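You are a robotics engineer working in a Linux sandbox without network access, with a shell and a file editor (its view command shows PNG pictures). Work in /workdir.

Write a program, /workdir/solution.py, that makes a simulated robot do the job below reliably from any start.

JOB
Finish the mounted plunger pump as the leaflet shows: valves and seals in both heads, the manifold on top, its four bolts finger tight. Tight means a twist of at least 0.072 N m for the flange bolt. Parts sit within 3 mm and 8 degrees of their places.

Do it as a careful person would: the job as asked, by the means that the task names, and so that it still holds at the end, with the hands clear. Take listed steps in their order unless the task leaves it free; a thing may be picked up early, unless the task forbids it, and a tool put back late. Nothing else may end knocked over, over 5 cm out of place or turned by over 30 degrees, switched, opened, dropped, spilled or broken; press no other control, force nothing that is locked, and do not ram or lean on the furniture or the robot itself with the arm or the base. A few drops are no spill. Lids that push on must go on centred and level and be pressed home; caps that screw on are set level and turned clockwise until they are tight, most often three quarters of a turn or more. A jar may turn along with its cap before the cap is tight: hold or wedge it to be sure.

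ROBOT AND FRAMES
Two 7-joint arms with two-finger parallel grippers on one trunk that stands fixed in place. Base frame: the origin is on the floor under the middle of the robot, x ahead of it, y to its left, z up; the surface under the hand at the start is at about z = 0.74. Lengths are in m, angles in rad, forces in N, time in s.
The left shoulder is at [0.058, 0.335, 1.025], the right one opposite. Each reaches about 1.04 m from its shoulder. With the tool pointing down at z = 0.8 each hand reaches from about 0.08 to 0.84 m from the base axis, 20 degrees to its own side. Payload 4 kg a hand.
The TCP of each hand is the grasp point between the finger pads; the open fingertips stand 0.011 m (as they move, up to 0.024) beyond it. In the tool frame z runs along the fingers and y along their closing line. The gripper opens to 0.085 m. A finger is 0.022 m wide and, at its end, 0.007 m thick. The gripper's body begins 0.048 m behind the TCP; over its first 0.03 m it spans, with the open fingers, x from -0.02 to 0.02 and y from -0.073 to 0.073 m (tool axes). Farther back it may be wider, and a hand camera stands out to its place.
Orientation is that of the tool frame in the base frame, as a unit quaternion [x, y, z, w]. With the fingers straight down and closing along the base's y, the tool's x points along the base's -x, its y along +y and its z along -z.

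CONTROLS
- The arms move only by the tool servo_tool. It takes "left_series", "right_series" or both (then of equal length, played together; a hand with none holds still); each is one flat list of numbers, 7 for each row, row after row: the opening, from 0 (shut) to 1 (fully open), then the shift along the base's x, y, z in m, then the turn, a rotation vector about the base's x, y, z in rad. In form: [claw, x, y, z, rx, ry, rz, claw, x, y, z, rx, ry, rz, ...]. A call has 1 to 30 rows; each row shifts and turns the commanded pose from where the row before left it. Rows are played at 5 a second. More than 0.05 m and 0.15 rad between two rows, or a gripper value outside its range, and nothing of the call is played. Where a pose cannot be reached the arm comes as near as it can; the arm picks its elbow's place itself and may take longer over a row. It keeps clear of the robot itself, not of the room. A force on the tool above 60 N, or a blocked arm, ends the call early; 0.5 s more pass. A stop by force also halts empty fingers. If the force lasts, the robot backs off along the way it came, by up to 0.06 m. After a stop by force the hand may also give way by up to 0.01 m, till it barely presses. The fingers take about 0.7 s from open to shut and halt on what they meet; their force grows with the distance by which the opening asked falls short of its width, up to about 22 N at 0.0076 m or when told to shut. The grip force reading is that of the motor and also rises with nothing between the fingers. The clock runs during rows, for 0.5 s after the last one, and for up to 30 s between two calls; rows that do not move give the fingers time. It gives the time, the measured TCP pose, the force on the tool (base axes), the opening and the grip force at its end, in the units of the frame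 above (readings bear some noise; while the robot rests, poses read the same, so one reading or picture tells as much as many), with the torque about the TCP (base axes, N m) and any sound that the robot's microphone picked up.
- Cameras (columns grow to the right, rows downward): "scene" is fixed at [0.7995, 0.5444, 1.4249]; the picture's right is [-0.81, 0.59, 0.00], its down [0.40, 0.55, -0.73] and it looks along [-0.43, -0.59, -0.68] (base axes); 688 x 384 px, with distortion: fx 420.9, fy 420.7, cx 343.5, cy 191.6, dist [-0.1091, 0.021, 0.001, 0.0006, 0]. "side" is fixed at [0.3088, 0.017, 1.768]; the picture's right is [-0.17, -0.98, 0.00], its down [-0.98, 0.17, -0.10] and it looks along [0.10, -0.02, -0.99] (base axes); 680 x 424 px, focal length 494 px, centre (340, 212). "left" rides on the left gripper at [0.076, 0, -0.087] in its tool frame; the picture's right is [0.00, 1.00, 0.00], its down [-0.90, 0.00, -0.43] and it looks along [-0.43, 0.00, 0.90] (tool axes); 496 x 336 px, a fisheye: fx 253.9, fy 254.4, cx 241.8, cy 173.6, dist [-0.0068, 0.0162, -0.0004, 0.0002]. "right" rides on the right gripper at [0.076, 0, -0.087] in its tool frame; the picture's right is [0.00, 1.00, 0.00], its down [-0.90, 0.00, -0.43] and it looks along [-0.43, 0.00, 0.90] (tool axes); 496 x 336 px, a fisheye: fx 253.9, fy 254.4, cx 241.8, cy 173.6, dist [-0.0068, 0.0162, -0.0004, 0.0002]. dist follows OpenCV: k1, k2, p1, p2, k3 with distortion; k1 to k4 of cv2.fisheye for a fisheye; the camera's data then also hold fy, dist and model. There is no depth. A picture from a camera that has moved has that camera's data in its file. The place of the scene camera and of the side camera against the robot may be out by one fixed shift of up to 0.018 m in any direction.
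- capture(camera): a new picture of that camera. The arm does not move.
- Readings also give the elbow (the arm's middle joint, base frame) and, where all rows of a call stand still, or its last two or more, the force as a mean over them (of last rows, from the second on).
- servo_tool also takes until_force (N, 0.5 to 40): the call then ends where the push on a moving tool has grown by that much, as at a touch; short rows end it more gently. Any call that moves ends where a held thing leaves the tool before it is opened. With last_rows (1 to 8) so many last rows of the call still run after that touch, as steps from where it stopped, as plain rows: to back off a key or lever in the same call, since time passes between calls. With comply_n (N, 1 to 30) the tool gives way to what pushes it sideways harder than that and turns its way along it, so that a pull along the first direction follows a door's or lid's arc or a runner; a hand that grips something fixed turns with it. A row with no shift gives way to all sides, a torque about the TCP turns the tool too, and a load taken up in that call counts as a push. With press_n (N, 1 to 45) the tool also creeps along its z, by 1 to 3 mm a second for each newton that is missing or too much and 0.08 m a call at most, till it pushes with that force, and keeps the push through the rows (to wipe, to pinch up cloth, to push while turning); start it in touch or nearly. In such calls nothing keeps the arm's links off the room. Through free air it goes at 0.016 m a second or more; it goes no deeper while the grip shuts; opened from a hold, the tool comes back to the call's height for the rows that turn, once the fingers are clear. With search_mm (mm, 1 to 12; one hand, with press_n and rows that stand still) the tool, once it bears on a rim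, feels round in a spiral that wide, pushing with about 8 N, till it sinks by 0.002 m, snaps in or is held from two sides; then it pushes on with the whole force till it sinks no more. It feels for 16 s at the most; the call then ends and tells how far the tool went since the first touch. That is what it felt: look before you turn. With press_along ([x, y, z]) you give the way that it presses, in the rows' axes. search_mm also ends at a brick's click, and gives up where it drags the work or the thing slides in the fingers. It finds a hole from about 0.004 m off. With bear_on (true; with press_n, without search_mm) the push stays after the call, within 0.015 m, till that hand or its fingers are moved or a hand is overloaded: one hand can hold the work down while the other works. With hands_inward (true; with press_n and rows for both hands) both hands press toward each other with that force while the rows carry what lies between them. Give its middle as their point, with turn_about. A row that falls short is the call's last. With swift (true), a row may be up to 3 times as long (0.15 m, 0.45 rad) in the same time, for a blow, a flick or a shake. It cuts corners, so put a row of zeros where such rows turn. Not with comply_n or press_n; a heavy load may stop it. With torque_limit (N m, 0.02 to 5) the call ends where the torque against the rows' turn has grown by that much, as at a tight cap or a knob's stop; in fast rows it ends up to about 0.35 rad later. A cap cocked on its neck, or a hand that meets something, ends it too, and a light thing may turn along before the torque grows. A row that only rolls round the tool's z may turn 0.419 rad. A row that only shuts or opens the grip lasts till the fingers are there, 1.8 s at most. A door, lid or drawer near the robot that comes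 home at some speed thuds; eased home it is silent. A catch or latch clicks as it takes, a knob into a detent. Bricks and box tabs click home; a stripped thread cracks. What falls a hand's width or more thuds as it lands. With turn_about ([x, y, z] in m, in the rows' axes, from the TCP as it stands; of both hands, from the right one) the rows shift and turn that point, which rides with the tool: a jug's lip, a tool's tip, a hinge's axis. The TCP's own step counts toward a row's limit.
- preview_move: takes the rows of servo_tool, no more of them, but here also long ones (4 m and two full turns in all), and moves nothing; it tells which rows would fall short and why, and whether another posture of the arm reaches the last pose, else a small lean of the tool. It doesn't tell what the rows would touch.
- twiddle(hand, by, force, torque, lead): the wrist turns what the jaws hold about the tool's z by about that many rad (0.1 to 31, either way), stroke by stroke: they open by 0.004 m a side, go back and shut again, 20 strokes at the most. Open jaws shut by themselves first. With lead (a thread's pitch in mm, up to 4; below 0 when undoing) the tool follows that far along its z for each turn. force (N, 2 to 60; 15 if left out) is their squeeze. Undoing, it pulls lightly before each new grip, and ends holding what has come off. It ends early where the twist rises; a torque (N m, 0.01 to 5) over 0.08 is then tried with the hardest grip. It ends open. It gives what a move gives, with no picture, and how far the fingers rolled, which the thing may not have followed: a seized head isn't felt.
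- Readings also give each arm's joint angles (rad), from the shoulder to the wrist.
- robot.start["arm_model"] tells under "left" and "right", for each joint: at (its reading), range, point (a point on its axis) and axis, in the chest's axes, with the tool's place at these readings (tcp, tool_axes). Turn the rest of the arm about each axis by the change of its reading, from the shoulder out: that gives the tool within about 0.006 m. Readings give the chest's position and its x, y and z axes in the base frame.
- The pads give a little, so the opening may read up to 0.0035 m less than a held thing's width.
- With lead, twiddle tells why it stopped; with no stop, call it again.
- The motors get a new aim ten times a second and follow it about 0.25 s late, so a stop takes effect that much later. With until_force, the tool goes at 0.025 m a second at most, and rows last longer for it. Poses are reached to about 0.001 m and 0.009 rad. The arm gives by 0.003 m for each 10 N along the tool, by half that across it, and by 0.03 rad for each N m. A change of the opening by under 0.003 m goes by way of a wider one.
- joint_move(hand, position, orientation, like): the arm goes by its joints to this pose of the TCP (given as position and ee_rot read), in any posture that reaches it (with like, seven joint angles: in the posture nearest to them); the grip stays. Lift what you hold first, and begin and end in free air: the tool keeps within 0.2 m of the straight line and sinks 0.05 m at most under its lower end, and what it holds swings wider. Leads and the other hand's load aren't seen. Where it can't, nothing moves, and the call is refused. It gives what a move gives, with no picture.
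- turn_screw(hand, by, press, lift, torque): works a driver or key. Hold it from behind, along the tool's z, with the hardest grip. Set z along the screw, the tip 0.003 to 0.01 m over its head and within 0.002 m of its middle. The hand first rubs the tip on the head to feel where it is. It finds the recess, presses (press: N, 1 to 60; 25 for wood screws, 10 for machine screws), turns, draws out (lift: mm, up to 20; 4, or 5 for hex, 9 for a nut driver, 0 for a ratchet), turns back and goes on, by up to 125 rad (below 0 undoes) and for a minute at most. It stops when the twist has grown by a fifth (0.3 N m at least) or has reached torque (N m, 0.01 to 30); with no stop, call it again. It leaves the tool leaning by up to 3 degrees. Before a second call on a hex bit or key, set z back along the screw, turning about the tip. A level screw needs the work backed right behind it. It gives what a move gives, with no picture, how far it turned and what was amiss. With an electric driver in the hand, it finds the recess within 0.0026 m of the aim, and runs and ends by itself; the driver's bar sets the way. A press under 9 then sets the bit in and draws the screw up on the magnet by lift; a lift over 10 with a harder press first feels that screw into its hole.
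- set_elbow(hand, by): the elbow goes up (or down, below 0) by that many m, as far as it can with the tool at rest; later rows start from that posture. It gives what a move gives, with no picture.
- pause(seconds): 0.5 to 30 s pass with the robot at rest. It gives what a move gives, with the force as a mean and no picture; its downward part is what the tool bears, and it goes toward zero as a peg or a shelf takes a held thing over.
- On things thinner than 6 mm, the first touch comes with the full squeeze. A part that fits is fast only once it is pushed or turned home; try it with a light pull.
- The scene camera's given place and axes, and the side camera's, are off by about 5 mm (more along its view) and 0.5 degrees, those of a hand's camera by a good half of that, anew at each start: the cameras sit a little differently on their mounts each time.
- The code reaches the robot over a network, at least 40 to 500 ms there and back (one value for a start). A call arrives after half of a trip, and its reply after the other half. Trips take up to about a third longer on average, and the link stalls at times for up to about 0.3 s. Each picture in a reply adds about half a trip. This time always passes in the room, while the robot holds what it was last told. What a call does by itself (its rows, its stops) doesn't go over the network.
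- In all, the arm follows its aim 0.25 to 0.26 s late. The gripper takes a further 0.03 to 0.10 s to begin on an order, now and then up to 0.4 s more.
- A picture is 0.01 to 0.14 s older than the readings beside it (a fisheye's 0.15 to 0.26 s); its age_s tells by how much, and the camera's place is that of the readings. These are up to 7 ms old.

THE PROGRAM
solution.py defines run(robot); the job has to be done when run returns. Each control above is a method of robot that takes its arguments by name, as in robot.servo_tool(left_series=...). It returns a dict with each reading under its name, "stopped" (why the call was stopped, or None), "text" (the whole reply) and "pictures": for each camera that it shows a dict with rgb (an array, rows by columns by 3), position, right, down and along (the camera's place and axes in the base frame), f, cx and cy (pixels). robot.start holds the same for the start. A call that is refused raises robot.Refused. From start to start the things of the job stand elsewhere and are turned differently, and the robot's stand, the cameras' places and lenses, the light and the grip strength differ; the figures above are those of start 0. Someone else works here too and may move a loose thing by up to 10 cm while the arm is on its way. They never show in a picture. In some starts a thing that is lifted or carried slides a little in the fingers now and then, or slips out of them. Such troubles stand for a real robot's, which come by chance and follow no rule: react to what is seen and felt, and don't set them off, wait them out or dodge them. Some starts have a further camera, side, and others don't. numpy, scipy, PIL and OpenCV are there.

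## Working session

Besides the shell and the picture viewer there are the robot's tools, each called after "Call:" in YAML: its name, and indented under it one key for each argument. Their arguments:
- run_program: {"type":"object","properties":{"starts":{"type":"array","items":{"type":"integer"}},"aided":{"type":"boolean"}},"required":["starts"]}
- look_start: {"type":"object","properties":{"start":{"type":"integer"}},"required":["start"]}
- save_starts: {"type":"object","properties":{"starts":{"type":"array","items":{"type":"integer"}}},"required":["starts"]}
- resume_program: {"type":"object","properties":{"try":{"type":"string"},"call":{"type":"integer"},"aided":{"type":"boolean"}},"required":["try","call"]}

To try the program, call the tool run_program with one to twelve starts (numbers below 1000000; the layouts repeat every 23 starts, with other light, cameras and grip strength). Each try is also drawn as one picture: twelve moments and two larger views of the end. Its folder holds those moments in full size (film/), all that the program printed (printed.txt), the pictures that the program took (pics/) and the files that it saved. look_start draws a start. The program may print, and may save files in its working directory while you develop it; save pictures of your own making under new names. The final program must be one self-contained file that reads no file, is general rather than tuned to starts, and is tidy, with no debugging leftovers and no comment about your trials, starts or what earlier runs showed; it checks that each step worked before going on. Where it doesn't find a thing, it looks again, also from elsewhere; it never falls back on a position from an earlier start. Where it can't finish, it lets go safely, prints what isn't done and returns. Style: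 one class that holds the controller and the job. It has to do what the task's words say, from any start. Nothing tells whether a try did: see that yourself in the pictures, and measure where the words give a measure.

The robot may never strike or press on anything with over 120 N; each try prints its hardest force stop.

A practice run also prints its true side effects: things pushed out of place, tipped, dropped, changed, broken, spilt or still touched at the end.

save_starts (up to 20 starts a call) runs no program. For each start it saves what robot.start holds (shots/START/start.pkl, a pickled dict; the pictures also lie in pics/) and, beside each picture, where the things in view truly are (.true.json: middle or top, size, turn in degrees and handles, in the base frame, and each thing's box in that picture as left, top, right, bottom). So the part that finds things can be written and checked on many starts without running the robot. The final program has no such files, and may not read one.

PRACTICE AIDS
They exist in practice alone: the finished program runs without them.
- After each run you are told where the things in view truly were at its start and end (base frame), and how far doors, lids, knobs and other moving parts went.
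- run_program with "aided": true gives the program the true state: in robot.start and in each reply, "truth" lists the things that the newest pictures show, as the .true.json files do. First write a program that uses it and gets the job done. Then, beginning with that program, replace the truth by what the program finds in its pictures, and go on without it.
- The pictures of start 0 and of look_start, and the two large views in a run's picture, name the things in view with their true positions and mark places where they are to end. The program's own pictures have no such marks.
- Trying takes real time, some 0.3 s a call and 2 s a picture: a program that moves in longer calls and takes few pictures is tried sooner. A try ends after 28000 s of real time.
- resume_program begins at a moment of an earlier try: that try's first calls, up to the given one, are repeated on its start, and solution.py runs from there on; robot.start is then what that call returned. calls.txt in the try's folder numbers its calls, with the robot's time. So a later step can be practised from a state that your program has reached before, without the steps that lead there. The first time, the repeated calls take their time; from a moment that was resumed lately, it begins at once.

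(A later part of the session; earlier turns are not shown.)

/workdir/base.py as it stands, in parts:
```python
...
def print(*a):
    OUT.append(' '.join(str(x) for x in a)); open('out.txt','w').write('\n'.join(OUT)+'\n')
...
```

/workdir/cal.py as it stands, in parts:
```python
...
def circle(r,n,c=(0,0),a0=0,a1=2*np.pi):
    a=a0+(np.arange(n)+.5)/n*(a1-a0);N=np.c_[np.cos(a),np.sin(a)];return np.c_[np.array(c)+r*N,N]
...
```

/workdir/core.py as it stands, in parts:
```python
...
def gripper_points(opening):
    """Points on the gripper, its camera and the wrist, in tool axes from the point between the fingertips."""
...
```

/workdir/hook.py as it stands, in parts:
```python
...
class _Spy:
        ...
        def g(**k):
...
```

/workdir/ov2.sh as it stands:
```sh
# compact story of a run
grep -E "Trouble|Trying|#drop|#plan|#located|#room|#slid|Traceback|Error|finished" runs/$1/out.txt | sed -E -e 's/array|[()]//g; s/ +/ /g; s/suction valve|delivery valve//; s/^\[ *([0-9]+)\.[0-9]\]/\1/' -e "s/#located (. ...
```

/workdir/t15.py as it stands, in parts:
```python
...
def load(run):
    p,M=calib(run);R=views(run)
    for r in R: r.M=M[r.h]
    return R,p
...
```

```bash
cd /workdir; for s in 418 420 428 429 422; do echo "== $s"; sh ov2.sh 025_start$s 6000 | sed -E 's/.*P seal ([^;]*; [0-9]+ #drop)/P seal \1/' | cut -c1-1300; grep -E "#parts" runs/025_start$s/out.txt | tail -3 | cut -c1-120; done
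```

```text
== 418
P seal 1.08 left t0.000; 335 #drop seal 11 15 [ 0. 0.12 0.104 0.524 -0.004]; 394 L seal  0.554 , 0.057, 0.745, -0. ; 394 #room inf inf [] False; 394 Trouble: the port seal cannot be reached.; 454 L seal  0.553, 0.057, 0.746, -0. ; 454 P seal 6.33 left t-0.140; 467 Trouble: the left hand did not arrive stopped in row 7 left hand: the held thing left the tool; the commanded pose is now the measured one.; 467 Not finished too many. Still to fit: port seal, manifold, flange bolt, flange bolt, flange bolt, flange bolt. Bolts not tight: 4.; 
[  369.7] #parts seal [0.555 0.057] 0.64 bolt [ 0.669 -0.241] 0.73 bolt [ 0.633 -0.256] 0.71 bolt [ 0.432 -0.261] 0.70 b
[  430.7] #parts bolt [ 0.669 -0.239] 0.71 bolt [ 0.633 -0.256] 0.71 bolt [ 0.433 -0.261] 0.69 bolt [ 0.436 -0.125] 0.61
[  430.7] #parts seal [0.555 0.057] 0.65 bolt [ 0.669 -0.239] 0.71 bolt [ 0.633 -0.256] 0.71 bolt [ 0.433 -0.261] 0.69 b
== 420
P seal 1.09 left t0.000; 579 #drop seal 9 14 [0.000e+00 1.190e-01 1.000e-01 3.493e+00 1.000e-03]; 641 L seal  6.071e-01, 2.021e-01, 7.442e-01, -1.000e-04; 641 #room inf inf [] False; 641 Trouble: the port seal cannot be reached.; 701 L seal  6.071e-01, 2.021e-01, 7.436e-01, -1.000e-04; 701 #room inf inf [] False; 701 Trouble: the port seal cannot be reached.; 701 Not finished too many. Still to fit: port seal, manifold, flange bolt, flange bolt, flange bolt, flange bolt. Bolts not tight: 4.; 
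[  614.2] #parts seal [0.607 0.201] 0.61 bolt [ 0.524 -0.173] 0.69 bolt [ 0.481 -0.131] 0.67 bolt [ 0.613 -0.238] 0.67 b
[  676.0] #parts bolt [ 0.524 -0.174] 0.70 bolt [ 0.613 -0.239] 0.67 bolt [ 0.482 -0.131] 0.64 bolt [ 0.488 -0.033] 0.58
[  676.0] #parts seal [0.607 0.201] 0.63 bolt [ 0.524 -0.174] 0.70 bolt [ 0.613 -0.239] 0.67 bolt [ 0.482 -0.131] 0.64 b
== 428
P seal 1.54 left t0.000; 308 #drop seal 6 13 [-1.500e-02 1.500e-01 1.000e-01 3.489e+00 -3.000e-03]; 368 L seal  0.561, 0.32 , 0.744, -0. ; 368 #room inf inf [] False; 368 Trouble: the port seal cannot be reached.; 420 L seal 0.564, 0.321, 0.743, 0. ; 420 #room inf inf [] False; 420 Trouble: the port seal cannot be reached.; 420 Not finished too many. Still to fit: port seal, manifold, flange bolt, flange bolt, flange bolt, flange bolt. Bolts not tight: 4.; 
[  338.7] #parts seal [0.563 0.32 ] 0.64 bolt [ 0.75  -0.208] 0.71 bolt [ 0.476 -0.216] 0.70 bolt [ 0.455 -0.324] 0.69 b
[  397.2] #parts seal [0.561 0.32 ] 0.45 bolt [ 0.476 -0.216] 0.69 bolt [ 0.75  -0.207] 0.68 bolt [ 0.462 -0.278] 0.65 b
[  397.2] #parts seal [0.561 0.319] 0.66 bolt [ 0.476 -0.216] 0.69 bolt [ 0.75  -0.207] 0.68 bolt [ 0.462 -0.278] 0.65 b
== 429
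P seal 1.1 left t0.000; 290 #drop seal 6 14 [-3.600e-02 1.860e-01 9.700e-02 3.664e+00 3.000e-03]; 348 L seal 0.547, 0.360, 0.751, 0. ; 348 P seal 2.09 left t0.000; 356 Trouble: the port seal is not between the fingers.; 405 L seal 0.548, 0.360, 0.750, 0. ; 405 P seal 1.84 left t0.000; 413 Trouble: the port seal is not between the fingers.; 413 Not finished too many. Still to fit: port seal, manifold, flange bolt, flange bolt, flange bolt, flange bolt. Bolts not tight: 4.; 
[  322.2] #parts seal [0.548 0.358] 0.51 bolt [ 0.66  -0.123] 0.62 bolt [ 0.57  -0.052] 0.61 bolt [ 0.484 -0.16 ] 0.55 b
[  384.9] #parts seal [0.548 0.358] 0.51 bolt [ 0.658 -0.123] 0.64 bolt [ 0.57  -0.052] 0.59 bolt [ 0.484 -0.161] 0.54 b
[  384.9] #parts seal [0.548 0.358] 0.51 bolt [ 0.658 -0.123] 0.64 bolt [ 0.57  -0.052] 0.59 bolt [ 0.484 -0.161] 0.54 b
== 422
131 L blue  0.607, 0.419, 0.76 , -0. ; 131 P blue 0.53 left t0.000; 169 L askew blue 0.630, 0.195, 0.756 , 0. ; 174 #located blue None; 179 #located blue None; 179 Trouble: the blue  is not where it was.; 373 Trouble: no blue  is to be seen.; 563 Trouble: no blue  is to be seen.; 563 Not finished too many. Still to fit: blue , white delivery valve, white delivery valve, port seal, port seal, manifold, flange bolt, flange bolt, flange bolt, flange bolt. Bolts not tight: 4.; 
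[  461.4] #parts blue [0.58  0.152] 0.38 white [0.505 0.214] 0.90 white [0.432 0.132] 0.90 seal [0.539 0.308] 0.60 seal 
[  524.4] #parts white [0.432 0.132] 0.92 white [0.505 0.214] 0.92 seal [0.541 0.261] 0.69 seal [0.539 0.308] 0.64 bolt 
[  524.4] #parts white [0.432 0.132] 0.92 white [0.505 0.214] 0.92 seal [0.541 0.261] 0.69 seal [0.539 0.308] 0.64 bolt 
```

```bash
cd /workdir && for s in 414 416 433; do echo "== $s"; sh ov2.sh 025_start$s 9000 | sed -E 's/.*P manifold//; s/flange bolt/fb/g; s/the commanded pose is now the measured one//g; s/ ,/,/g' | cut -c1-3000; done; sh ov2.sh 025_start420 1200
```

```text
== 414
 0.12 right t0.000; 718 L bolt  0.526, -0.222, 0.782, 0.006; 718 P bolt 0.06 right t0.000; 733 #drop bolt 12 19 [ 0.028 -0.121 0.168 -0.528 -0.002]; 795 L bolt  0.633, -0.094, 0.782, 0.607; 795 P bolt 0.11 right t0.000; 822 L bolt  0.654, -0.040, 0.781, 0.299; 822 P bolt 0.14 right t0.000; 838 #drop bolt 12 18 [-0.027 -0.122 0.148 -1.215 -0.004]; 896 L bolt  0.49, -0.154, 0.782, 0.454; 896 P bolt 1.22 left t0.140; 934 L fallen bolt  0.592, -0.080, 0.753, 1.9199; 941 L block  0.454, -0.250, 0.768, -0.004 ; 946 L fallen bolt  0.592, -0.080, 0.753, 1.9199; 946 P fallen_bolt 5.35 right t-0.908; 976 L bolt  0.477, -0.273, 0.787, 0.864; 976 P bolt 0.76 right t-0.140; 990 #drop bolt 11 30 [-0.038 -0.145 0.161 -1.757 -0.141]; 1046 L fallen bolt  0.446, -0.135, 0.753, 1.0472; 1053 L block  0.453, -0.249, 0.768, -0.005; 1062 L fallen bolt  0.448, -0.133, 0.753, 1.0472; 1062 P fallen_bolt 5.96 right t0.663; 1104 L askew bolt  0.477, -0.285, 0.788, 0. ; 1108 L bolt  0.477, -0.286, 0.788, 0.077 ; 1108 P bolt 0.92 right t-0.140; 1119 Trouble: the fb is not between the fingers.; 1177 L askew bolt  0.473, -0.287, 0.788, 0. ; 1181 L bolt  0.476, -0.283, 0.787, 0.280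; 1181 P bolt 0.83 right t-0.140; 1215 Trouble: the fb is not in its seat.; 1215 Not finished too many. Still to fit: fb, fb. Bolts not tight: 4.; 
== 416
 0.33 right t0.000; 786 Trouble: the manifold slipped out of the fingers.; 977 L bolt  0.579, -0.326, 0.787, 0.855; 977 P bolt 0.08 right t0.000; 992 #drop bolt 4 20 [-0.045 -0.275 0.191 -0.718 -0.001]; 1162 L bolt  0.722, -0.328, 0.782, 0.336; 1162 P bolt 0.1 right t0.000; 1196 L bolt  0.409, -0.321, 0.781, 0.597; 1196 P bolt 0.12 right t0.000; 1212 #drop bolt 7 13 [-0.027 -0.118 0.148 -2.09 0.003]; 1379 L bolt  0.591, -0.234, 0.781, 0.009; 1379 P bolt 2.04 right t-0.262; 1427 L fallen bolt  0.547, -0.228, 0.753, 3.8397; 1438 P fallen_bolt 3.33 right t-0.262; 1454 Trouble: the fallen fb is not between the fingers.; 1629 L fallen bolt  0.550, -0.231, 0.753, 3.4034; 1645 P fallen_bolt 3.63 right t0.000; 1676 L fallen bolt  0.465, -0.235, 0.753, 2.3562; 1685 L block  5.548e-01, -3.504e-01, 7.680e-01, -4.000e-04; 1690 L fallen bolt  0.465, -0.235, 0.753, 2.3562; 1690 P fallen_bolt 5.06 right t-0.908; 1719 L bolt  0.579, -0.327, 0.787, 0.261; 1719 P bolt 1.15 right t-0.140; 1736 #drop bolt 5 30 [-0.05 -0.241 0.16 -2.356 -0.142]; 1898 Trouble: no fb is to be seen.; 1898 Not finished too many. Still to fit: fb, fb. Bolts not tight: 4.; 
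== 433
 0.11 right t0.000; 579 L bolt  0.531, -0.427, 0.781, 0.619; 579 P bolt 0.11 right t0.000; 596 #drop bolt 12 23 [ 0.016 -0.161 0.19 -1.933 0.004]; 665 L bolt  0.527, -0.274, 0.787, -0.013 ; 665 P bolt 0.06 right t0.000; 697 L bolt  0.629, -0.209, 0.782, 0.771; 697 P bolt 0.9 right t-0.140; 713 #drop bolt 6 19 [ 0.033 -0.186 0.189 -0.815 -0.141]; 772 L bolt  0.628, -0.207, 0.781, 0.183; 772 P bolt 0.49 right t0.000; 810 L bolt  0.623, -0.153, 0.781, 0.785; 810 P bolt 2.74 right t-0.140; 833 #drop bolt 20 24 [ 0.027 0.121 0.15 -2.091 -0.139]; 900 L fallen bolt 0.614, 0.279, 0.753, 1.8326; 909 P fallen_bolt 0.41 left t0.000; 942 L fallen bolt  0.377, -0.13, 0.753, 1.5708; 951 L block  0.503, -0.299, 0.768, 0.011; 957 L fallen bolt  0.377, -0.13, 0.753, 1.5708; 957 P fallen_bolt 5.06 right t-0.908; 986 L bolt  0.479, -0.276, 0.788, 0.458; 986 P bolt 0.77 right t-0.140; 1026 L fallen bolt  0.552, -0.238, 0.753, 4.9742; 1049 P fallen_bolt 3.22 right t0.000; 1066 Trouble: the fallen fb is not between the fingers.; 1129 L fallen bolt  0.554, -0.238, 0.753, 4.8869; 1154 P fallen_bolt 3.22 right t0.000; 1174 Trouble: the fallen fb is not between the fingers.; 1237 L fallen bolt  0.554, -0.238, 0.753, 4.8869; 1265 P fallen_bolt 3.23 right t0.000; 1282 Trouble: the fallen fb is not between the fingers.; 1282 Not finished too many. Still to fit: fb. Bolts not tight: 4.; 
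118 L blue  0.352, 0.006, 0.759, -0. ; 118 P blue 0.08 right t0.000; 152 L blue  0.539 , 0.148, 0.76 , -0. ; 152 P blue 0.09 left t0.000; 183 L white  0.371, 0.276, 0.758, -0. ; 183 P white 0.86 left t-0.140; 226 Trouble: the left hand did not arrive out of reach.; 415 L white  0.591, 0.435, 0.759, -0. ; 415 P white 0.08 left t0.000; 426 Trouble: the left hand did not arrive stopped in row 7 left hand: the held thing left the tool; the commanded pose is now the measured one.; 482 L white  0.589, 0.436, 0.759, -0. ; 482 P white 0.08 left t0.000; 524 L seal 0.580, 0.245, 0.756, 0. ; 524 P seal 2.19 left t-0.140; 565 L seal  0.587, 0.291, 0.753, -0. ; 565 P seal 1.09 left t0.000; 579 #drop seal 9 14 [0.000e+00 1.190e-01 1.000e-01 3.493e+00 1.000e-03]; 641 L seal  6.071e-01, 2.021e-01, 7.442e-01, -1.000e-04; 641 #room inf inf [] False; 641 Trouble: the port seal cannot be reached.; 701 L seal  6.071e-01, 2.021e-01, 7.436e-01, -1.000e-04; 701 #room inf inf [] False; 701 Trouble: the port seal cannot be reached.; 701 Not finished too many. Still to fit: port seal, manifold, flange bolt, flange bolt, flange bolt, flange bolt. Bolts not tight: 4.; 
```

```bash
cd /workdir && python3 lv.py 025_start420 195 232 | cut -c1-200; grep -E "^\[ *(19|2[0-9]|3[0-9]|40|41)[0-9]\." runs/025_start420/out.txt | cut -c1-130 | head -30; echo; python3 lv.py 025_start416 770 790 manifold | cut -c1-200;  sh ov2.sh 025_start416 1500 | sed -E 's/.*P seal ([^;]*; [0-9]+ #drop)/P seal \1/'
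```

```text
95 199.0 move<glide<travel<lower<_d l n25 [ 623.4 -118.8  841.6] [139.7  -8. ] w16.7 g44 F[ 0.7  0.2 -0.2] T[-1.  4. -2.]  || white [ 624 -119  842] y148 t1
96 200.7 move<feel<lower<_dropping< l n5 [ 624.3 -120.4  827.6] [140.   -7.9] w16.7 g44 F[ 0.8 -0.5  0.3] T[ 1.  0. -1.] in row 5 (left hand): the force on the tool changed by || white [ 625 -121  829
97 218.6 still<insert<carry<fetch<f l n3 [ 624.2 -120.9  823. ] [140.8  -8.4] w16.7 g44 F[4.6 3.1 4.7] T[ 7. -7.  1.]  || white [ 624 -121  824] y150 t2
98 220.8 still<set_opening<release< l n1 [ 624.3 -120.7  822.9] [140.9  -8.5] w22.4 g0 F[ 1.  -0.2  0.2] T[ 3.  3. -1.]  || white [ 625 -121  822] y150 t0
99 226.2 move<glide<travel<park<tak l n22 [341.4 445.1 976.5] [140.6   0.2] w22.4 g0 F[ 0.3 -0.4  0.8] T[ 2. -1. -3.]  || white [591 436 750] y-74 t0
100 227.6 move<glide<travel<park<ove l n3 [348.1 447.7 976.4] [140.6   0.2] w22.4 g0 F[ 0.4  0.1 -0.2] T[1. 0. 2.]  || white [591 436 750] y-74 t0
101 231.9 move<overview<survey<_few< l n18 [ 501.4  328.  1025.1] [8.8 0.1] w34.3 g0 F[-0.3 -0.9 -0.8] T[-1. -1.  2.]  || black [587 292 753] y-99 t0
[  193.0] #at pick [-1.1  0.9 -0.4  5.6 -1. ] 0.0167
[  200.7] #insert [-0.   0.   4.1  0.3  1. ]
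[  218.6] #search [-0.2 -0.5 -0.6 13.6 -7.6] 
[  226.2] Trouble: the left hand did not arrive (out of reach).
[  257.3] # block [ 0.5784 -0.2974  0.768   0.2618] 0.78
[  257.3] # dish [0.5469 0.2756 0.753  0.    ] 0.69
[  257.3] #manifold [ 0.4164 -0.0019  0.764   0.    ] 0.57
[  257.3] #parts white [0.59  0.435] 0.86 white [ 0.733 -0.592] 0.36 seal [0.587 0.291] 0.81 seal [0.58  0.246] 0.79 bolt [ 0.613 
[  257.3] #parts white [0.59  0.435] 0.86 white [ 0.733 -0.592] 0.36 seal [0.587 0.291] 0.81 seal [0.58  0.246] 0.79 bolt [ 0.613 
[  301.6] # block [ 0.5784 -0.2974  0.768   0.2618] 0.78
[  301.6] # dish [0.5469 0.2756 0.753  0.    ] 0.71
[  301.6] #manifold [ 0.4164 -0.0019  0.764   0.    ] 0.57
[  301.6] #parts white [0.59  0.435] 0.89 seal [0.587 0.291] 0.78 seal [0.58  0.246] 0.76 bolt [ 0.613 -0.239] 0.70 bolt [ 0.524 -
[  301.6] #parts white [0.59  0.435] 0.89 seal [0.587 0.291] 0.78 seal [0.58  0.246] 0.76 bolt [ 0.613 -0.239] 0.70 bolt [ 0.524 -
[  357.2] # block [ 0.5784 -0.2974  0.768   0.2618] 0.78
[  357.2] # dish [0.5469 0.2756 0.753  0.    ] 0.72
[  357.2] #manifold [ 0.4164 -0.0019  0.764   0.    ] 0.67
[  357.2] #parts white [0.59  0.435] 0.89 seal [0.58  0.246] 0.82 seal [0.587 0.291] 0.80 bolt [ 0.613 -0.239] 0.70 bolt [ 0.481 -
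[  357.2] #parts white [0.59  0.435] 0.89 seal [0.58  0.246] 0.82 seal [0.587 0.291] 0.80 bolt [ 0.613 -0.239] 0.70 bolt [ 0.481 -
[  398.0] #touch -0.2
[  408.9] #touch -5.3
[  415.1] #located white (array([ 0.5915,  0.4355,  0.7592, -0.    ]), array([ 1.7,  0.3, -0.8]), 'white')
[  415.1] #plan white 0.08 [0.591 0.436 0.75  1.222 0.   ] left t0.000 t1.571 o0.000 d0.009 w0.017 s0.000 o0.031 c0.000

321 774.6 still<insert<carry<fetch<f r n3 [626.3 -87.2 838.7] [90.2 -0.5] w13.1 g33 F[-0.4 -0.8 -2.5] T[-1. -8. -8.] in row 3 (right hand): it sank and bears again, or is  || deliv [626 -66 845] y-90 
322 776.8 move<glide<travel<lower<_d r n6 [625.1 -88.4 855.1] [90.2 -0. ] w13.1 g34 F[ 0.9 -0.3 -5.3] T[ 1. -2.  2.]  || deliv [625 -67 861] y-90 t1
323 778.7 move<feel<lower<_dropping< r n6 [625.4 -88.  839.3] [90.2  0.2] w12.9 g34 F[-0.3 -0.3 -2.1] T[0. 4. 1.] in row 6 (right hand): the force on the tool changed b || deliv [625 -67 845] y-90 t0
324 784.0 still<insert<carry<fetch<f r n3 [625.9 -85.7 844.1] [90.8  0.2] w0.0 g28 F[-0.2 -0.1  0.1] T[3. 0. 0.] in row 3 (right hand): the held thing left the tool; t || deliv [626 -66 845] y-90 t0
325 786.1 move<glide<travel<lower<_d r n6 [624.6 -88.4 855.7] [90.3  0.2] w0.0 g28 F[0.  0.8 0.1] T[ 0. -3.  0.]  || deliv [626 -66 845] y-90 t0
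326 787.3 still<set_opening<put_down r n1 [624.6 -88.5 855.5] [90.3 -0. ] w7.9 g0 F[-1.2 -0.6  0.4] T[ 3. -1. -2.]  || deliv [626 -66 845] y-90 t0
P seal 1.08 left t0.000; 533 #drop seal 3 14 [ 0.048 0.296 0.101 2.268 -0.004]; 594 L seal 0.671, 0.251, 0.748, 0. ; 594 P seal 1.53 left t0.000; 639 L block  0.554, -0.350, 0.768 , -0.002; 644 L bolt  0.626, -0.234, 0.781, 0.942; 644 P bolt 0.83 right t0.000; 670 L manifold  0.404, -0.128, 0.763, 2.9651; 670 P manifold 0.56 right t0.000; 733 Trying again: the manifold sits badly.; 744 L manifold  0.625, -0.051, 0.852, -0.004; 744 P manifold 0.33 right t0.000; 786 Trouble: the manifold slipped out of the fingers.; 977 L bolt  0.579, -0.326, 0.787, 0.855; 977 P bolt 0.08 right t0.000; 992 #drop bolt 4 20 [-0.045 -0.275 0.191 -0.718 -0.001]; 1162 L bolt  0.722, -0.328, 0.782, 0.336; 1162 P bolt 0.1 right t0.000; 1196 L bolt  0.409, -0.321, 0.781, 0.597; 1196 P bolt 0.12 right t0.000; 1212 #drop bolt 7 13 [-0.027 -0.118 0.148 -2.09 0.003]; 1379 L bolt  0.591, -0.234, 0.781, 0.009; 1379 P bolt 2.04 right t-0.262; 1427 L fallen bolt  0.547, -
```

```bash
cd /workdir && python3 lv.py 025_start416 672 776 manifold | grep -v "capture<\|travel<look" | cut -c1-230; grep -E "^\[ *(6[7-9]|7[0-8])[0-9]\." runs/025_start416/out.txt | cut -c1-150; python3 lv.py 025_start416 596 632 seal | grep -v "capture<\|travel<look" | cut -c1-230
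```

```text
284 672.5 move<glide<hover<pick<carr r n3 [ 363.1 -333.1  832.9] [-101.     0.2] w18.9 g0 F[0.6 0.7 0.1] T[ 5.  1. -3.]  || deliv [ 408 -111  764] y80 t0
285 675.0 move<glide<travel<hover<pi r n9 [410.9 -90.5 802.3] [-99.9   0.1] w28.7 g0 F[ 0.2 -0.4 -0.2] T[4. 1. 1.]  || deliv [ 408 -111  764] y80 t0
287 678.8 move<feel<pick<carry<fetch r n12 [411.3 -92.1 749.2] [-99.9   0.1] w28.7 g0 F[-0.4  0.9 -0.3] T[ 4. -2.  0.]  || deliv [ 408 -111  764] y80 t0
288 680.0 still<set_opening<pick<car r n1 [411.4 -92.1 749.3] [-99.9   0.1] w14.6 g34 F[-0.1 -0.2 -0.4] T[12. 11.  4.]  || deliv [ 408 -111  764] y80 t0
289 687.0 move<glide<travel<lower<_d r n30 [624.5 -88.6 868.4] [90.2 -0.2] w14.6 g34 F[ 0.3  0.3 -4.9] T[-2.  1.  2.]  || deliv [625 -69 883] y-90 t0
290 688.7 move<glide<travel<lower<_d r n5 [625.4 -88.2 854.1] [89.8 -0.2] w14.6 g34 F[ 0.6  0.4 -3.7] T[-1.  2.  1.]  || deliv [625 -69 868] y-90 t0
291 690.8 move<feel<lower<_dropping< r n6 [625.1 -87.4 833.7] [89.8  0.5] w14.6 g34 F[ 0.8 -0.2 -3.4] T[ 4. -2. -2.] in row 6 (right hand): the force on the tool changed b || deliv [625 -69 849] y-90 t2
292 705.5 still<insert<carry<fetch<f r n3 [625.9 -88.5 833.8] [90.5  0.7] w14.6 g34 F[-0.5  1.1 -2.4] T[ -6.   0. -12.] in row 3 (right hand): it sank and bears again, or is  || deliv [626 -70 849] y-90 t2
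293 706.9 still<set_opening<release< r n1 [625.9 -88.5 833.9] [90.6  0.7] w21.1 g0 F[ 0.6  0.7 -0.2] T[1. 1. 2.]  || deliv [626 -69 848] y-90 t2
294 708.6 move<glide<hover<touch<ins r n3 [626.1 -89.4 856.9] [90.6  0.7] w21.1 g0 F[-0.4 -0.1 -0.2] T[ 0. -3. -4.]  || deliv [626 -69 848] y-90 t2
295 711.0 move<glide<travel<hover<to r n8 [ 624.7 -171.2  857.9] [90.6 -0.1] w0.1 g26 F[ 0.2 -0.1  0.7] T[ 0.  0. -2.]  || deliv [626 -69 848] y-90 t2
296 712.8 move<feel<touch<inspect_ma r n5 [ 624.5 -171.7  845.4] [90.8  0.2] w0.1 g24 F[-2.2 -0.8  8.3] T[7. 9. 0.]  || deliv [626 -69 848] y-90 t2
301 721.4 move<glide<travel<park<tak r n12 [ 348.7 -451.   977.6] [130.9  -0.1] w0.1 g26 F[-0.3 -0.3 -0.7] T[ 0. -4. -2.]  || deliv [626 -69 848] y-90 t2
302 723.0 move<glide<hover<touch<ins l n3 [350.  449.4 980.3] [70.4  0. ] w20.8 g0 F[0.  1.  0.8] T[-1. -1.  3.]  || deliv [626 -69 848] y-90 t2
303 726.8 move<glide<travel<hover<to l n15 [622.8  72.2 859. ] [70.4  0.2] w0.0 g26 F[-0.7 -0.3  0.2] T[1. 1. 0.]  || deliv [626 -69 848] y-90 t2
304 728.6 move<feel<touch<inspect_ma l n5 [623.4  72.2 852.9] [70.4  0.2] w0.0 g26 F[-0.7  0.5  1.5] T[0. 2. 2.] in row 5 (left hand): the force on the tool changed by || deliv [626 -69 848] y-90 t2
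309 737.8 move<glide<travel<park<tak l n13 [349.5 451.5 980.5] [70.4 -0.1] w0.0 g26 F[ 0.3 -1.1  0.6] T[-2.  0. -3.]  || deliv [626 -69 848] y-90 t2
314 747.1 move<glide<hover<pick<carr r n3 [550.8 110.8 921.3] [149.7   0.1] w0.1 g26 F[ 0.  -0.1  0. ] T[ 3. -1.  1.]  || deliv [626 -69 848] y-90 t2
315 749.9 move<glide<travel<hover<pi r n10 [626.4 -89.7 864.5] [90.   0.2] w28.9 g0 F[ 0.2 -0.6 -0.1] T[-2.  2.  3.]  || deliv [626 -69 848] y-90 t2
317 752.7 move<feel<pick<carry<fetch r n7 [625.6 -90.1 838.5] [89.8 -0. ] w28.9 g0 F[-0.2  0.6  0.2] T[ 0.  0. -1.]  || deliv [626 -69 848] y-90 t2
318 753.8 still<set_opening<pick<car r n1 [625.9 -90.1 838.7] [89.8  0.1] w14.8 g34 F[1.4 0.  1. ] T[0. 1. 6.]  || deliv [626 -69 849] y-90 t2
319 756.0 move<glide<travel<lower<_d r n6 [624.5 -88.9 855.4] [89.8 -0.1] w14.8 g33 F[-0.2  0.  -4.5] T[ 1. -1. -1.]  || deliv [625 -68 865] y-90 t2
320 757.8 move<feel<lower<_dropping< r n6 [624.5 -88.9 842.3] [89.8 -0.1] w14.4 g34 F[ 0.8 -0.3 -1.5] T[-10.  -3.   0.] in row 5 (right hand): the force on the tool changed b || deliv [625 -68 852] y-90 t1
321 774.6 still<insert<carry<fetch<f r n3 [626.3 -87.2 838.7] [90.2 -0.5] w13.1 g33 F[-0.4 -0.8 -2.5] T[-1. -8. -8.] in row 3 (right hand): it sank and bears again, or is  || deliv [626 -66 845] y-90 t0
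[  670.3] #located manifold (array([ 0.4046, -0.1284,  0.7639,  2.9651]), array([ 0.9,  1.5, -0.1]), 'manifold')
[  670.3] #plan manifold 0.56 [ 0.411 -0.091  0.75  -1.747  0.   ] right t0.000 t1.571 o-0.038 d0.014 w0.015 s0.000 o0.029 c0.000
[  680.0] #at pick [ 0.2 -1.1 -0.6  3.7  2.3] 0.0146
[  690.8] #insert [ 0.4 -0.1  3.3 -3.9  8.5]
[  705.5] #search [ 1.2 -1.2  3.4  7.4 12.7] ): it sank and bears again, or is held from two sides; the com
[  712.8] #touch -0.1
[  728.6] #touch 7.5
[  733.3] #seated [ 1.1 -1.6  1.3 -1.1]
[  733.3] Trying again: the manifold sits badly.
[  744.9] #located manifold (array([ 0.6257, -0.0517,  0.8525, -0.0045]), array([-0.1,  0.2, -0. ]), 'manifold')
[  744.9] #plan manifold 0.33 [ 0.626 -0.09   0.839 -4.717  0.   ] right t0.000 t1.571 o-0.038 d0.014 w0.015 s0.000 o0.029 c0.000
[  753.8] #at pick [ 0.3 -0.4  0.2  1.7  1.4] 0.0148
[  757.8] #insert [-0.2 -0.2 11.1 -3.9 -1.4]
[  774.6] #search [ 1.6  1.5  7.5  1.8 -8.5] ): it sank and bears again, or is held from two sides; the com
[  778.7] #insert [0.6 0.7 8.1 1.8 4.2]
[  784.0] #search [ 1.2  3.  12.9 13.1  2.8] ): the held thing left the tool; the commanded pose is now the
[  786.1] Trouble: the manifold slipped out of the fingers.
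251 596.7 move<glide<hover<pick<carr l n3 [708.4 293.8 806.3] [120.   0.] w34.4 g0 F[0.9 0.5 0.4] T[ 1.  1. -3.]  || black [672 252 753] y-83 t31
252 598.4 move<glide<travel<hover<pi l n4 [670.6 251.3 801.9] [120.   -0.1] w39.5 g0 F[-0.8 -1.   0.2] T[2. 0. 0.]  || black [672 252 753] y-83 t31
254 602.3 move<feel<pick<carry<fetch l n13 [670.4 252.3 743.9] [120.    0.2] w39.5 g0 F[0.2 0.1 0. ] T[1. 0. 0.]  || black [672 252 753] y-83 t31
255 603.7 still<set_opening<pick<car l n1 [670.3 252.4 745.1] [120.    0.3] w24.2 g34 F[-0.6  1.7  3.3] T[-2.  4.  5.]  || black [672 250 753] y-76 t31
256 607.5 move<glide<travel<lower<_d l n14 [622.8  71.8 843.7] [120.   0.] w24.2 g34 F[-0.2  0.  -0.3] T[0. 1. 0.]  || black [624  70 852] y-76 t31
257 609.1 move<feel<lower<_dropping< l n6 [623.   72.3 831.7] [120.   0.] w24.2 g34 F[1.1 0.4 0.9] T[ 1.  0. -3.] in row 5 (left hand): the force on the tool changed by || black [624  70 840] y-76 t31
258 619.9 still<insert<carry<fetch<f l n3 [620.1  76.  826.5] [120.3  -0.1] w24.2 g34 F[0.3 0.3 2.7] T[ 1. -2.  1.] in row 3 (left hand): it sank and bears again, or is h || black [621  74 834] y-76 t31
259 621.1 still<set_opening<release< l n1 [620.   76.  826.4] [120.3  -0.1] w31.1 g0 F[ 0.9 -0.3  0. ] T[-1.  0. -2.]  || black [621  74 830] y-81 t36
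260 622.7 move<glide<hover<touch<ins l n3 [619.7  75.7 843.6] [120.3  -0.3] w31.1 g0 F[ 0.  -0.3  0. ] T[ 1. -4.  1.]  || black [621  74 830] y-81 t36
261 626.1 move<glide<travel<hover<to l n12 [624.5  70.3 844. ] [70.4  0. ] w20.8 g0 F[-0.4  0.2  0.8] T[1. 1. 0.]  || black [621  74 830] y-81 t36
262 628.0 move<feel<touch<inspect_pa l n6 [624.5  71.8 826.4] [70.4  0.2] w20.8 g0 F[-1.  -0.1  0.3] T[-2. -2.  3.] in row 6 (left hand): the force on the tool changed by || black [622  72 830] y-85 t36
```

```bash
cd /workdir && python3 lv.py 025_start414 1064 1122 bolt | grep -v "capture<\|travel<look\|glide<hover" | cut -c1-210; python3 lv.py 025_start414 1186 1216 bolt | grep -v "capture<\|travel<look\|glide<hover" | cut -c1-210; echo; python3 lv.py 025_start433 1056 1067 bolt | cut -c1-210;  grep -E "^\[ *10(4|5|6)[0-9]\." runs/025_start433/out.txt | cut -c1-170; python3 lv.py 025_start416 1445 1455 bolt | cut -c1-210; grep -E "^\[ *14(3|4|5)[0-9]\." runs/025_start416/out.txt | cut -c1-170; echo; python3 lv.py 025_start429 350 357 seal | cut -c1-210; grep -E "^\[ *3(2|4|5)[0-9]\." runs/025_start429/out.txt | cut -c1-170; python3 lv.py 025_start418 456 468 seal | cut -c1-210; grep -E "^\[ *4(5|6)[0-9]\." runs/025_start418/out.txt | cut -c1-170
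```

```text
522 1068.5 move<glide<travel<hover<pi r n8 [ 449.  -134.3  808.9] [59.9 37.7] w27.4 g0 F[0.4 0.1 0.9] T[ 2. -1.  0.]  || flang [ 454 -125  745] y158 t85
524 1072.2 move<feel<pick<carry<put_a r n14 [ 448.7 -133.6  747.9] [60. 38.] w27.4 g0 F[ 0.3 -0.3 -0.2] T[-1. -2.  0.]  || flang [ 454 -125  745] y158 t85
525 1073.5 still<set_opening<pick<car r n1 [ 448.8 -133.5  748. ] [60. 38.] w15.1 g42 F[-0.2  0.  -0.1] T[4. 0. 1.]  || flang [ 454 -125  746] y157 t85
526 1079.3 move<glide<travel<lower<_d r n25 [ 476.2 -272.3  833.9] [100.2 -47. ] w12.7 g42 F[ 0.   0.  -1.2] T[ 2. -2. -3.]  || flang [ 478 -281  819] y-142 t20
527 1081.6 move<feel<lower<_dropping< r n13 [ 476.9 -273.   803.7] [100.1 -47. ] w12.7 g42 F[0.8 0.  0.8] T[-1. -2.  1.] in row 8 (right hand): the force on the tool changed b || flang [ 478 -282  789] y-142 t2
528 1098.1 still<insert<carry<put_awa r n3 [ 477.1 -279.8  776.6] [ 97.2 -49.5] w12.7 g42 F[0.1 0.  0.3] T[0. 3. 4.] in row 3 (right hand): it sank and bears again, or is  || flang [ 479 -294  765] y-148 t37
529 1099.1 still<set_opening<release< r n1 [ 477.1 -279.7  776.5] [ 97.2 -49.5] w19.8 g0 F[ 0.3  0.4 -0.2] T[ 0. -5. -1.]  || flang [ 479 -295  760] y-146 t25
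537 1114.5 move<glide<travel<hover<pi r n10 [ 477.8 -286.5  803.8] [154.3  -8.1] w27.6 g0 F[ 0.2  0.4 -0.3] T[-4.  2. -1.]  || flang [ 479 -295  760] y-146 t25
539 1116.8 move<feel<pick<carry<fetch r n7 [ 477.1 -285.8  776.6] [154.3  -8.1] w27.6 g0 F[-0.5  0.4  0.6] T[-3.  1. -2.]  || flang [ 479 -295  760] y-146 t25
540 1118.1 still<set_opening<pick<car r n1 [ 479.1 -285.6  782.3] [154.3  -8.4] w0.0 g33 F[ 1.4  0.2 -0.2] T[-1. -3. -4.] in row 1 (right hand): the held thing left the tool; t || flang [ 480 -293  760] y-141 t
541 1119.3 still<set_opening<pick<car r n1 [ 479.  -285.6  782.7] [154.3  -8.4] w27.0 g1 F[0.  0.2 2.6] T[-5.  4. -1.]  || flang [ 477 -299  761] y-138 t10
575 1186.9 move<glide<travel<hover<pi r n5 [ 476.8 -283.8  804. ] [-73.8  -7.9] w26.7 g0 F[0.4 0.3 0.6] T[-2.  2.  0.]  || flang [ 476 -293  760] y-139 t25
577 1189.2 move<feel<pick<carry<fetch r n7 [ 476.3 -284.6  776.3] [-73.9  -7.9] w26.7 g0 F[-0.4 -0.3 -0.2] T[-1.  1. -4.]  || flang [ 476 -293  760] y-139 t25
578 1190.2 still<set_opening<pick<car r n1 [ 477.7 -283.9  776.5] [-74.   -7.9] w13.6 g42 F[ 0.4  0.6 -0.1] T[-1.  0. -1.]  || flang [ 477 -293  760] y-133 t26
579 1197.1 move<glide<travel<lower<_d r n30 [549.9 169.1 899. ] [-99.7  -8.2] w13.4 g42 F[-0.2 -0.1 -1. ] T[2. 1. 3.]  || flang [546 161 883] y-159 t25
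580 1198.3 move<glide<travel<lower<_d r n3 [551.1 169.1 887.3] [-99.6  -7.7] w13.4 g42 F[-0.5 -0.6  0.5] T[-2.  1. -3.]  || flang [547 161 871] y-160 t26
581 1200.4 move<feel<lower<_dropping< r n9 [550.4 170.1 862.8] [-99.7  -8. ] w13.4 g42 F[-0.3 -0.1  1.1] T[-1.  0.  2.] in row 8 (right hand): the force on the tool changed b || flang [547 158 848] y-164 t36
582 1203.2 still<insert<carry<fetch<f r n3 [552.6 165.9 854.7] [-99.8  -7.8] w13.4 g41 F[ 0.7 -0.7  0.3] T[0. 0. 2.] in row 3 (right hand): it sank and bears again, or is  || flang [550 154 840] y-165 t36
583 1204.2 still<set_opening<release< r n1 [552.6 165.9 854.6] [-99.9  -7.8] w19.5 g0 F[ 0.4 -0.1  0.4] T[ 5. -1.  1.]  || flang [553 119 767] y-66 t37
584 1209.5 move<glide<travel<park<tak r n22 [ 349.6 -450.1  980.7] [-99.7   0.2] w19.5 g0 F[ 0.1 -1.3 -0.4] T[-1. -3.  1.]  || drill [ 454 -241  754] y-87 t0
586 1213.7 move<glide<travel<hover<to l n11 [550.9 170.7 875.2] [51.4  0.2] w0.0 g34 F[-0.1 -0.1  0.6] T[ 3. -3.  4.]  || flang [553 119 767] y-66 t37
587 1215.3 move<feel<touch<inspect_pa l n5 [550.8 171.1 857.7] [51.4  0. ] w0.0 g34 F[0.8 0.4 0.3] T[0. 4. 2.]  || flang [553 119 767] y-66 t37

473 1060.0 move<glide<hover<pick<carr r n3 [ 607.5 -231.8  803.3] [79.9  0.1] w19.5 g0 F[ 0.8 -0.4 -1.4] T[2. 1. 2.]  || flang [ 556 -250  745] y-158 t85
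474 1061.6 move<glide<travel<hover<pi r n4 [ 552.  -235.   802.3] [79.9  0. ] w33.7 g0 F[-0.2  0.   0.2] T[ 2. -4.  0.]  || flang [ 556 -250  745] y-158 t85
475 1061.6 capture<pick<carry<put_awa r || flang [ 556 -250  745] y-158 t85
476 1065.1 move<feel<pick<carry<put_a r n14 [ 552.7 -235.   761.9] [79.9 -0.2] w33.7 g0 F[-0.5 -1.   1.4] T[ 9. -4.  1.] in row 11 (right hand): the force on the tool changed  || flang [ 556 -250  745] y-158 t8
477 1066.1 still<set_opening<pick<car r n1 [ 552.7 -234.9  762. ] [79.9 -0.2] w33.7 g0 F[-0.4 -0.5  0.9] T[4. 1. 1.]  || flang [ 556 -250  745] y-158 t85
[ 1049.5] #located fallen bolt (array([ 0.5532, -0.2399,  0.753 ,  4.9742]), array([ 1., -1.,  0.]), 'fallen bolt')
[ 1049.5] #plan fallen_bolt 3.22 [ 0.552 -0.235  0.742 -4.887  0.   ] right t0.000 t3.142 o0.005 d0.011 w0.026 s-0.436 o0.034 c2.823
[ 1065.1] #at pick [ 0.7  0.1 19.9 -2.4 -3.3] 0.0337
[ 1066.1] Trouble: the fallen flange bolt is not between the fingers.
592 1445.2 move<glide<hover<pick<carr r n3 [ 499.7 -199.   803.5] [-139.9    0.1] w0.0 g27 F[-0.3 -0.8  1.4] T[-1. -1.  1.]  || flang [ 540 -235  745] y142 t85
593 1446.8 move<glide<travel<hover<pi r n4 [ 546.5 -228.2  804.3] [-140.1  -14.9] w27.9 g0 F[ 0.7  0.5 -0.7] T[-1.  2.  0.]  || flang [ 540 -235  745] y142 t85
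594 1446.8 capture<pick<carry<put_awa r || flang [ 540 -235  745] y142 t85
595 1450.8 move<feel<pick<carry<put_a r n13 [ 546.9 -230.1  748.4] [-140.1  -14.9] w27.9 g0 F[-0.3  0.7  0.3] T[-2. -2. -2.]  || flang [ 540 -235  745] y142 t85
596 1452.1 still<set_opening<pick<car r n1 [ 547.  -229.8  751.7] [-140.1  -15.2] w0.0 g24 F[-1.6  0.1  6.1] T[ 2. -2.  0.]  || flang [ 541 -233  746] y113 t86
597 1454.0 still<set_opening<pick<car r n1 [ 546.7 -229.9  751.6] [-140.1  -15.1] w28.2 g0 F[-0.2  0.2  0.2] T[ 1. -1.  3.]  || flang [ 542 -233  745] y113 t85
[ 1438.6] #located fallen bolt (array([ 0.5471, -0.2289,  0.753 ,  3.8397]), array([0., 0., 0.]), 'fallen bolt')
[ 1438.6] #plan fallen_bolt 3.33 [ 0.547 -0.229  0.749 -2.443 -0.262] right t-0.262 t0.000 o0.000 d0.004 w0.014 s0.000 o0.028 c2.159
[ 1452.1] #at pick [-0.1 -0.8  3.2 -2.3 -2.8] 0.0
[ 1454.0] Trouble: the fallen flange bolt is not between the fingers.

174 350.6 move<glide<hover<pick<carr l n3 [543.2 412.9 809.4] [164.9  -0.1] w33.5 g0 F[0.2 0.3 1.3] T[-1. -1. -1.]  || black [548 360 750] y131 t164
175 352.1 move<glide<travel<hover<pi l n4 [548.2 359.3 801.5] [170.    0.2] w38.9 g0 F[ 0.7  0.  -0.4] T[-2.  0.  1.]  || black [548 360 750] y131 t164
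176 352.1 capture<pick<carry<fetch<f l || black [548 360 750] y131 t164
177 355.5 move<feel<pick<carry<fetch l n13 [547.6 361.5 751.6] [169.9   0.2] w38.9 g0 F[-0.7 -0.1  0.7] T[ 3. -1. -2.] in row 13 (left hand): the force on the tool changed b || black [549 361 750] y131 t164
178 356.3 still<set_opening<pick<car l n1 [547.6 361.5 751.6] [169.9   0.2] w38.9 g1 F[0.2 0.  0.1] T[2. 1. 0.]  || black [549 361 750] y131 t164
[  322.2] # block [ 0.5537 -0.1998  0.768   0.    ] 0.83
[  322.2] # dish [0.4952 0.3672 0.753  0.    ] 0.71
[  322.2] #manifold [0.4232 0.0612 0.764  0.1047] 0.44
[  322.2] #parts seal [0.548 0.358] 0.51 bolt [ 0.66  -0.123] 0.62 bolt [ 0.57  -0.052] 0.61 bolt [ 0.484 -0.16 ] 0.55 bolt [ 0.6   -0.086] 0.53
[  322.2] #parts seal [0.548 0.358] 0.51 bolt [ 0.66  -0.123] 0.62 bolt [ 0.57  -0.052] 0.61 bolt [ 0.484 -0.16 ] 0.55 bolt [ 0.6   -0.086] 0.53
[  348.4] #located seal (array([0.5479, 0.3607, 0.7519, 0.    ]), array([-0.4,  2.6, -4.1]), 'seal')
[  348.4] #plan seal 2.09 [0.548 0.361 0.746 2.967 0.   ] left t0.000 t1.571 o0.000 d0.005 w0.025 s0.000 o0.039 c0.000
[  355.5] #at pick [-0.3  0.8  5.2 -1.8  4. ] 0.0389
[  356.3] Trouble: the port seal is not between the fingers.
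203 457.5 move<glide<hover<pick<carr l n3 [484.1 156.  811.8] [ 95.  -14.4] w34.0 g0 F[-0.4 -0.4 -0.5] T[-2. -1.  1.]  || black [555  57 742] y-105 t0
204 459.6 move<glide<travel<hover<pi l n6 [550.3  60.8 819.6] [119.7  -7.9] w39.1 g0 F[0.4 0.9 0.4] T[2. 0. 2.]  || black [555  57 742] y-105 t0
205 459.6 capture<pick<carry<fetch<f l || black [555  57 742] y-105 t0
206 464.5 move<feel<pick<carry<fetch l n17 [552.2  61.  742.2] [120.2  -8.2] w39.1 g0 F[0.2 0.7 0.2] T[ 0.  1. -2.]  || black [555  57 742] y-105 t0
207 465.7 still<set_opening<pick<car l n1 [552.5  60.9 742.6] [120.2  -8.3] w23.9 g43 F[0.8 1.2 0.6] T[2. 1. 1.]  || black [555  57 743] y-105 t0
208 467.9 move<glide<travel<lower<_d l n9 [553.   60.1 834.4] [120.2  -8.2] w0.0 g32 F[ 0.9 -0.7  0.5] T[14. -1.  5.] in row 7 (left hand): the held thing left the tool; th |heard: thud || black [605 254 742] y
[  454.4] #located seal (array([ 0.5538,  0.0573,  0.7463, -0.    ]), array([-0.7,  0.4,  0.3]), 'seal')
[  454.4] #plan seal 6.33 [ 0.551  0.062  0.742  2.094 -0.14 ] left t-0.140 t1.571 o0.005 d0.004 w0.025 s0.000 o0.039 c2.148
[  465.7] #at pick [ 1.1 -0.7  0.4  4.3 -4.6] 0.0239
[  467.9] Trouble: the left hand did not arrive (stopped in row 7 (left hand): the held thing left the tool; the commanded pose is now the measured one).
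[  467.9] Not finished (too many). Still to fit: port seal, manifold, flange bolt, flange bolt, flange bolt, flange bolt. Bolts not tight: 4.
```

```bash
cd /workdir && python3 lv.py 025_start433 1160 1283 bolt | grep "feel<pick\|set_opening<pick" | cut -c1-190; python3 lv.py 023_start401 0 3000 | grep -A1 "feel<pick.*force on" | cut -c1-190; grep "#leaflet" runs/023_start401/out.txt; ls runs/025_start433/film runs/025_start433/pics | head -30 | tr '\n' ' '; python3 - <<'E'
from PIL import Image
a=Image.open('start0/pics/000_scene.png');print(a.size)
E
```

```text
514 1173.4 move<feel<pick<carry<put_a r n13 [ 553.7 -235.6  761. ] [79.9  0.2] w34.0 g0 F[-0.4 -0.5  0.8] T[8. 0. 0.] in row 10 (right hand): the force on the tool changed  || flang [ 556 -2
515 1174.4 still<set_opening<pick<car r n1 [ 552.8 -234.8  761.2] [80.   0.2] w33.3 g0 F[-0.4  0.4 -0.6] T[1. 0. 0.]  || flang [ 556 -250  745] y-158 t85
552 1281.6 move<feel<pick<carry<put_a r n14 [ 551.5 -234.6  761.6] [79.9  0. ] w33.8 g0 F[-0.1 -0.1  1. ] T[10.  0.  0.] in row 11 (right hand): the force on the tool changed  || flang [ 556
553 1282.6 still<set_opening<pick<car r n1 [ 551.4 -234.5  761.6] [79.9 -0.1] w33.8 g0 F[-0.1  0.   0.7] T[4. 0. 1.]  || flang [ 556 -250  745] y-158 t85
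222 662.4 move<feel<pick<carry<put_a l n14 [730.4  29.4 755.2] [170.1 -39.9] w26.5 g0 F[ 0.7 -0.1  0.4] T[-2.  3. -4.] in row 14 (left hand): the force on the tool changed b || blue  [733  2
223 663.4 still<set_opening<pick<car l n1 [730.4  29.  755.6] [170.1 -40. ] w26.5 g0 F[-0.4 -0.4 -0.2] T[ 1.  4. -1.]  || blue  [733  28 748] y168 t90
--
293 917.0 move<feel<pick<carry<put_a l n14 [729.7  29.9 755.4] [164.9 -40. ] w26.5 g0 F[0.9 0.4 0. ] T[-1. -2. -3.] in row 14 (left hand): the force on the tool changed b || blue  [733  28 7
294 918.0 still<set_opening<pick<car l n1 [729.7  29.8 755.7] [164.9 -40.1] w26.5 g0 F[-0.3  0.4  0.2] T[1. 4. 1.]  || blue  [733  28 748] y168 t90
[   41.6] #leaflet [ 0.718  -0.168   0.74   -0.1571] 0.93
runs/025_start433/film: 00_0s.png 01_35s.png 02_70s.png 03_146s.png 04_230s.png 05_284s.png 06_408s.png 07_508s.png 08_739s.png 09_1016s.png 10_1127s.png 11_1287s.png (688, 384)ls: cannot access 'runs/025_start433/pics': No such file or directory
```

View /workdir/runs/025_start433/film.png

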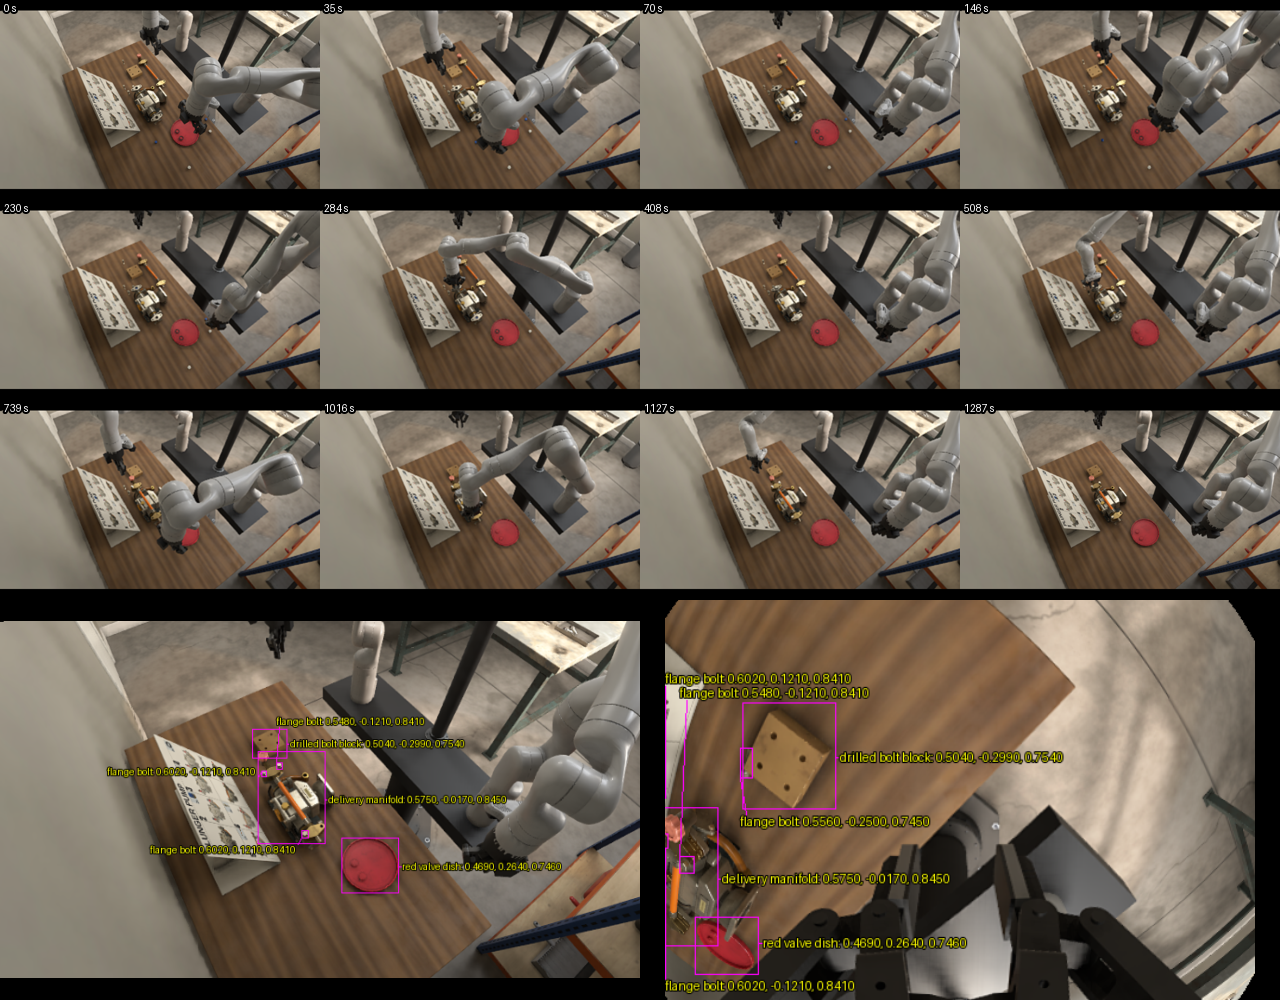

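```bash
cd /workdir && python3 - <<'E'
import glob,pickle,numpy as np,cv2,json
from scipy.spatial.transform import Rotation
import core
best=[]
for f in glob.glob('shots/*/start.pkl'):
    s=pickle.load(open(f,'rb'));p=s['pictures']['scene']
    for h in('left','right'):
        A=Rotation.from_quat(s[h+'_ee_rot']).as_matrix();t=np.array(s[h+'_position']);c=t-.1*A[:,2];d=c-np.array(p['position'])
        R=np.array([p['right'],p['down'],p['along']]);l=R@d;u=l[:2]/l[2]*p['f']+(p['cx'],p['cy'])
        if 60<u[0]<620 and 60<u[1]<330: best.append((abs(d@A[:,0])/np.linalg.norm(d)+abs(d@A[:,2])/np.linalg.norm(d)*.5+np.linalg.norm(d),f,h,u))
best.sort(key=lambda b:b[0]);ims=[]
for _,f,h,u in best[:3]:
    s=pickle.load(open(f,'rb'));p=s['pictures']['scene'];A=Rotation.from_quat(s[h+'_ee_rot']).as_matrix();t=np.array(s[h+'_position'])+.024*A[:,2]
    R=np.array([p['right'],p['down'],p['along']]);P=core.gripper_points(.085)@A.T+t
    K=np.array([[p['f'],0,p['cx']],[0,p.get('fy',p['f']),p['cy']],[0,0,1]]);q=cv2.projectPoints((P-p['position'])@R.T,np.zeros(3),np.zeros(3),K,np.array(p.get('dist',[0]*5),float))[0][:,0]
    im=cv2.warpAffine(p['rgb'][...,::-1],np.array([[3,0,210-3*u[0]],[0,3,250-3*u[1]]],float),(420,500),flags=cv2.INTER_CUBIC);im=np.uint8(255*(im/255.)**.55)
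    for x,y in (q-u)*3+(210,250): cv2.circle(im,(int(x),int(y)),1,(0,255,0),-1) if 1 else 0
    ims.append(im);print(f,h)
cv2.imwrite('/tmp/g.png',np.hstack(ims))
E
```

```text
shots/15/start.pkl left
shots/14/start.pkl left
shots/2/start.pkl left
```

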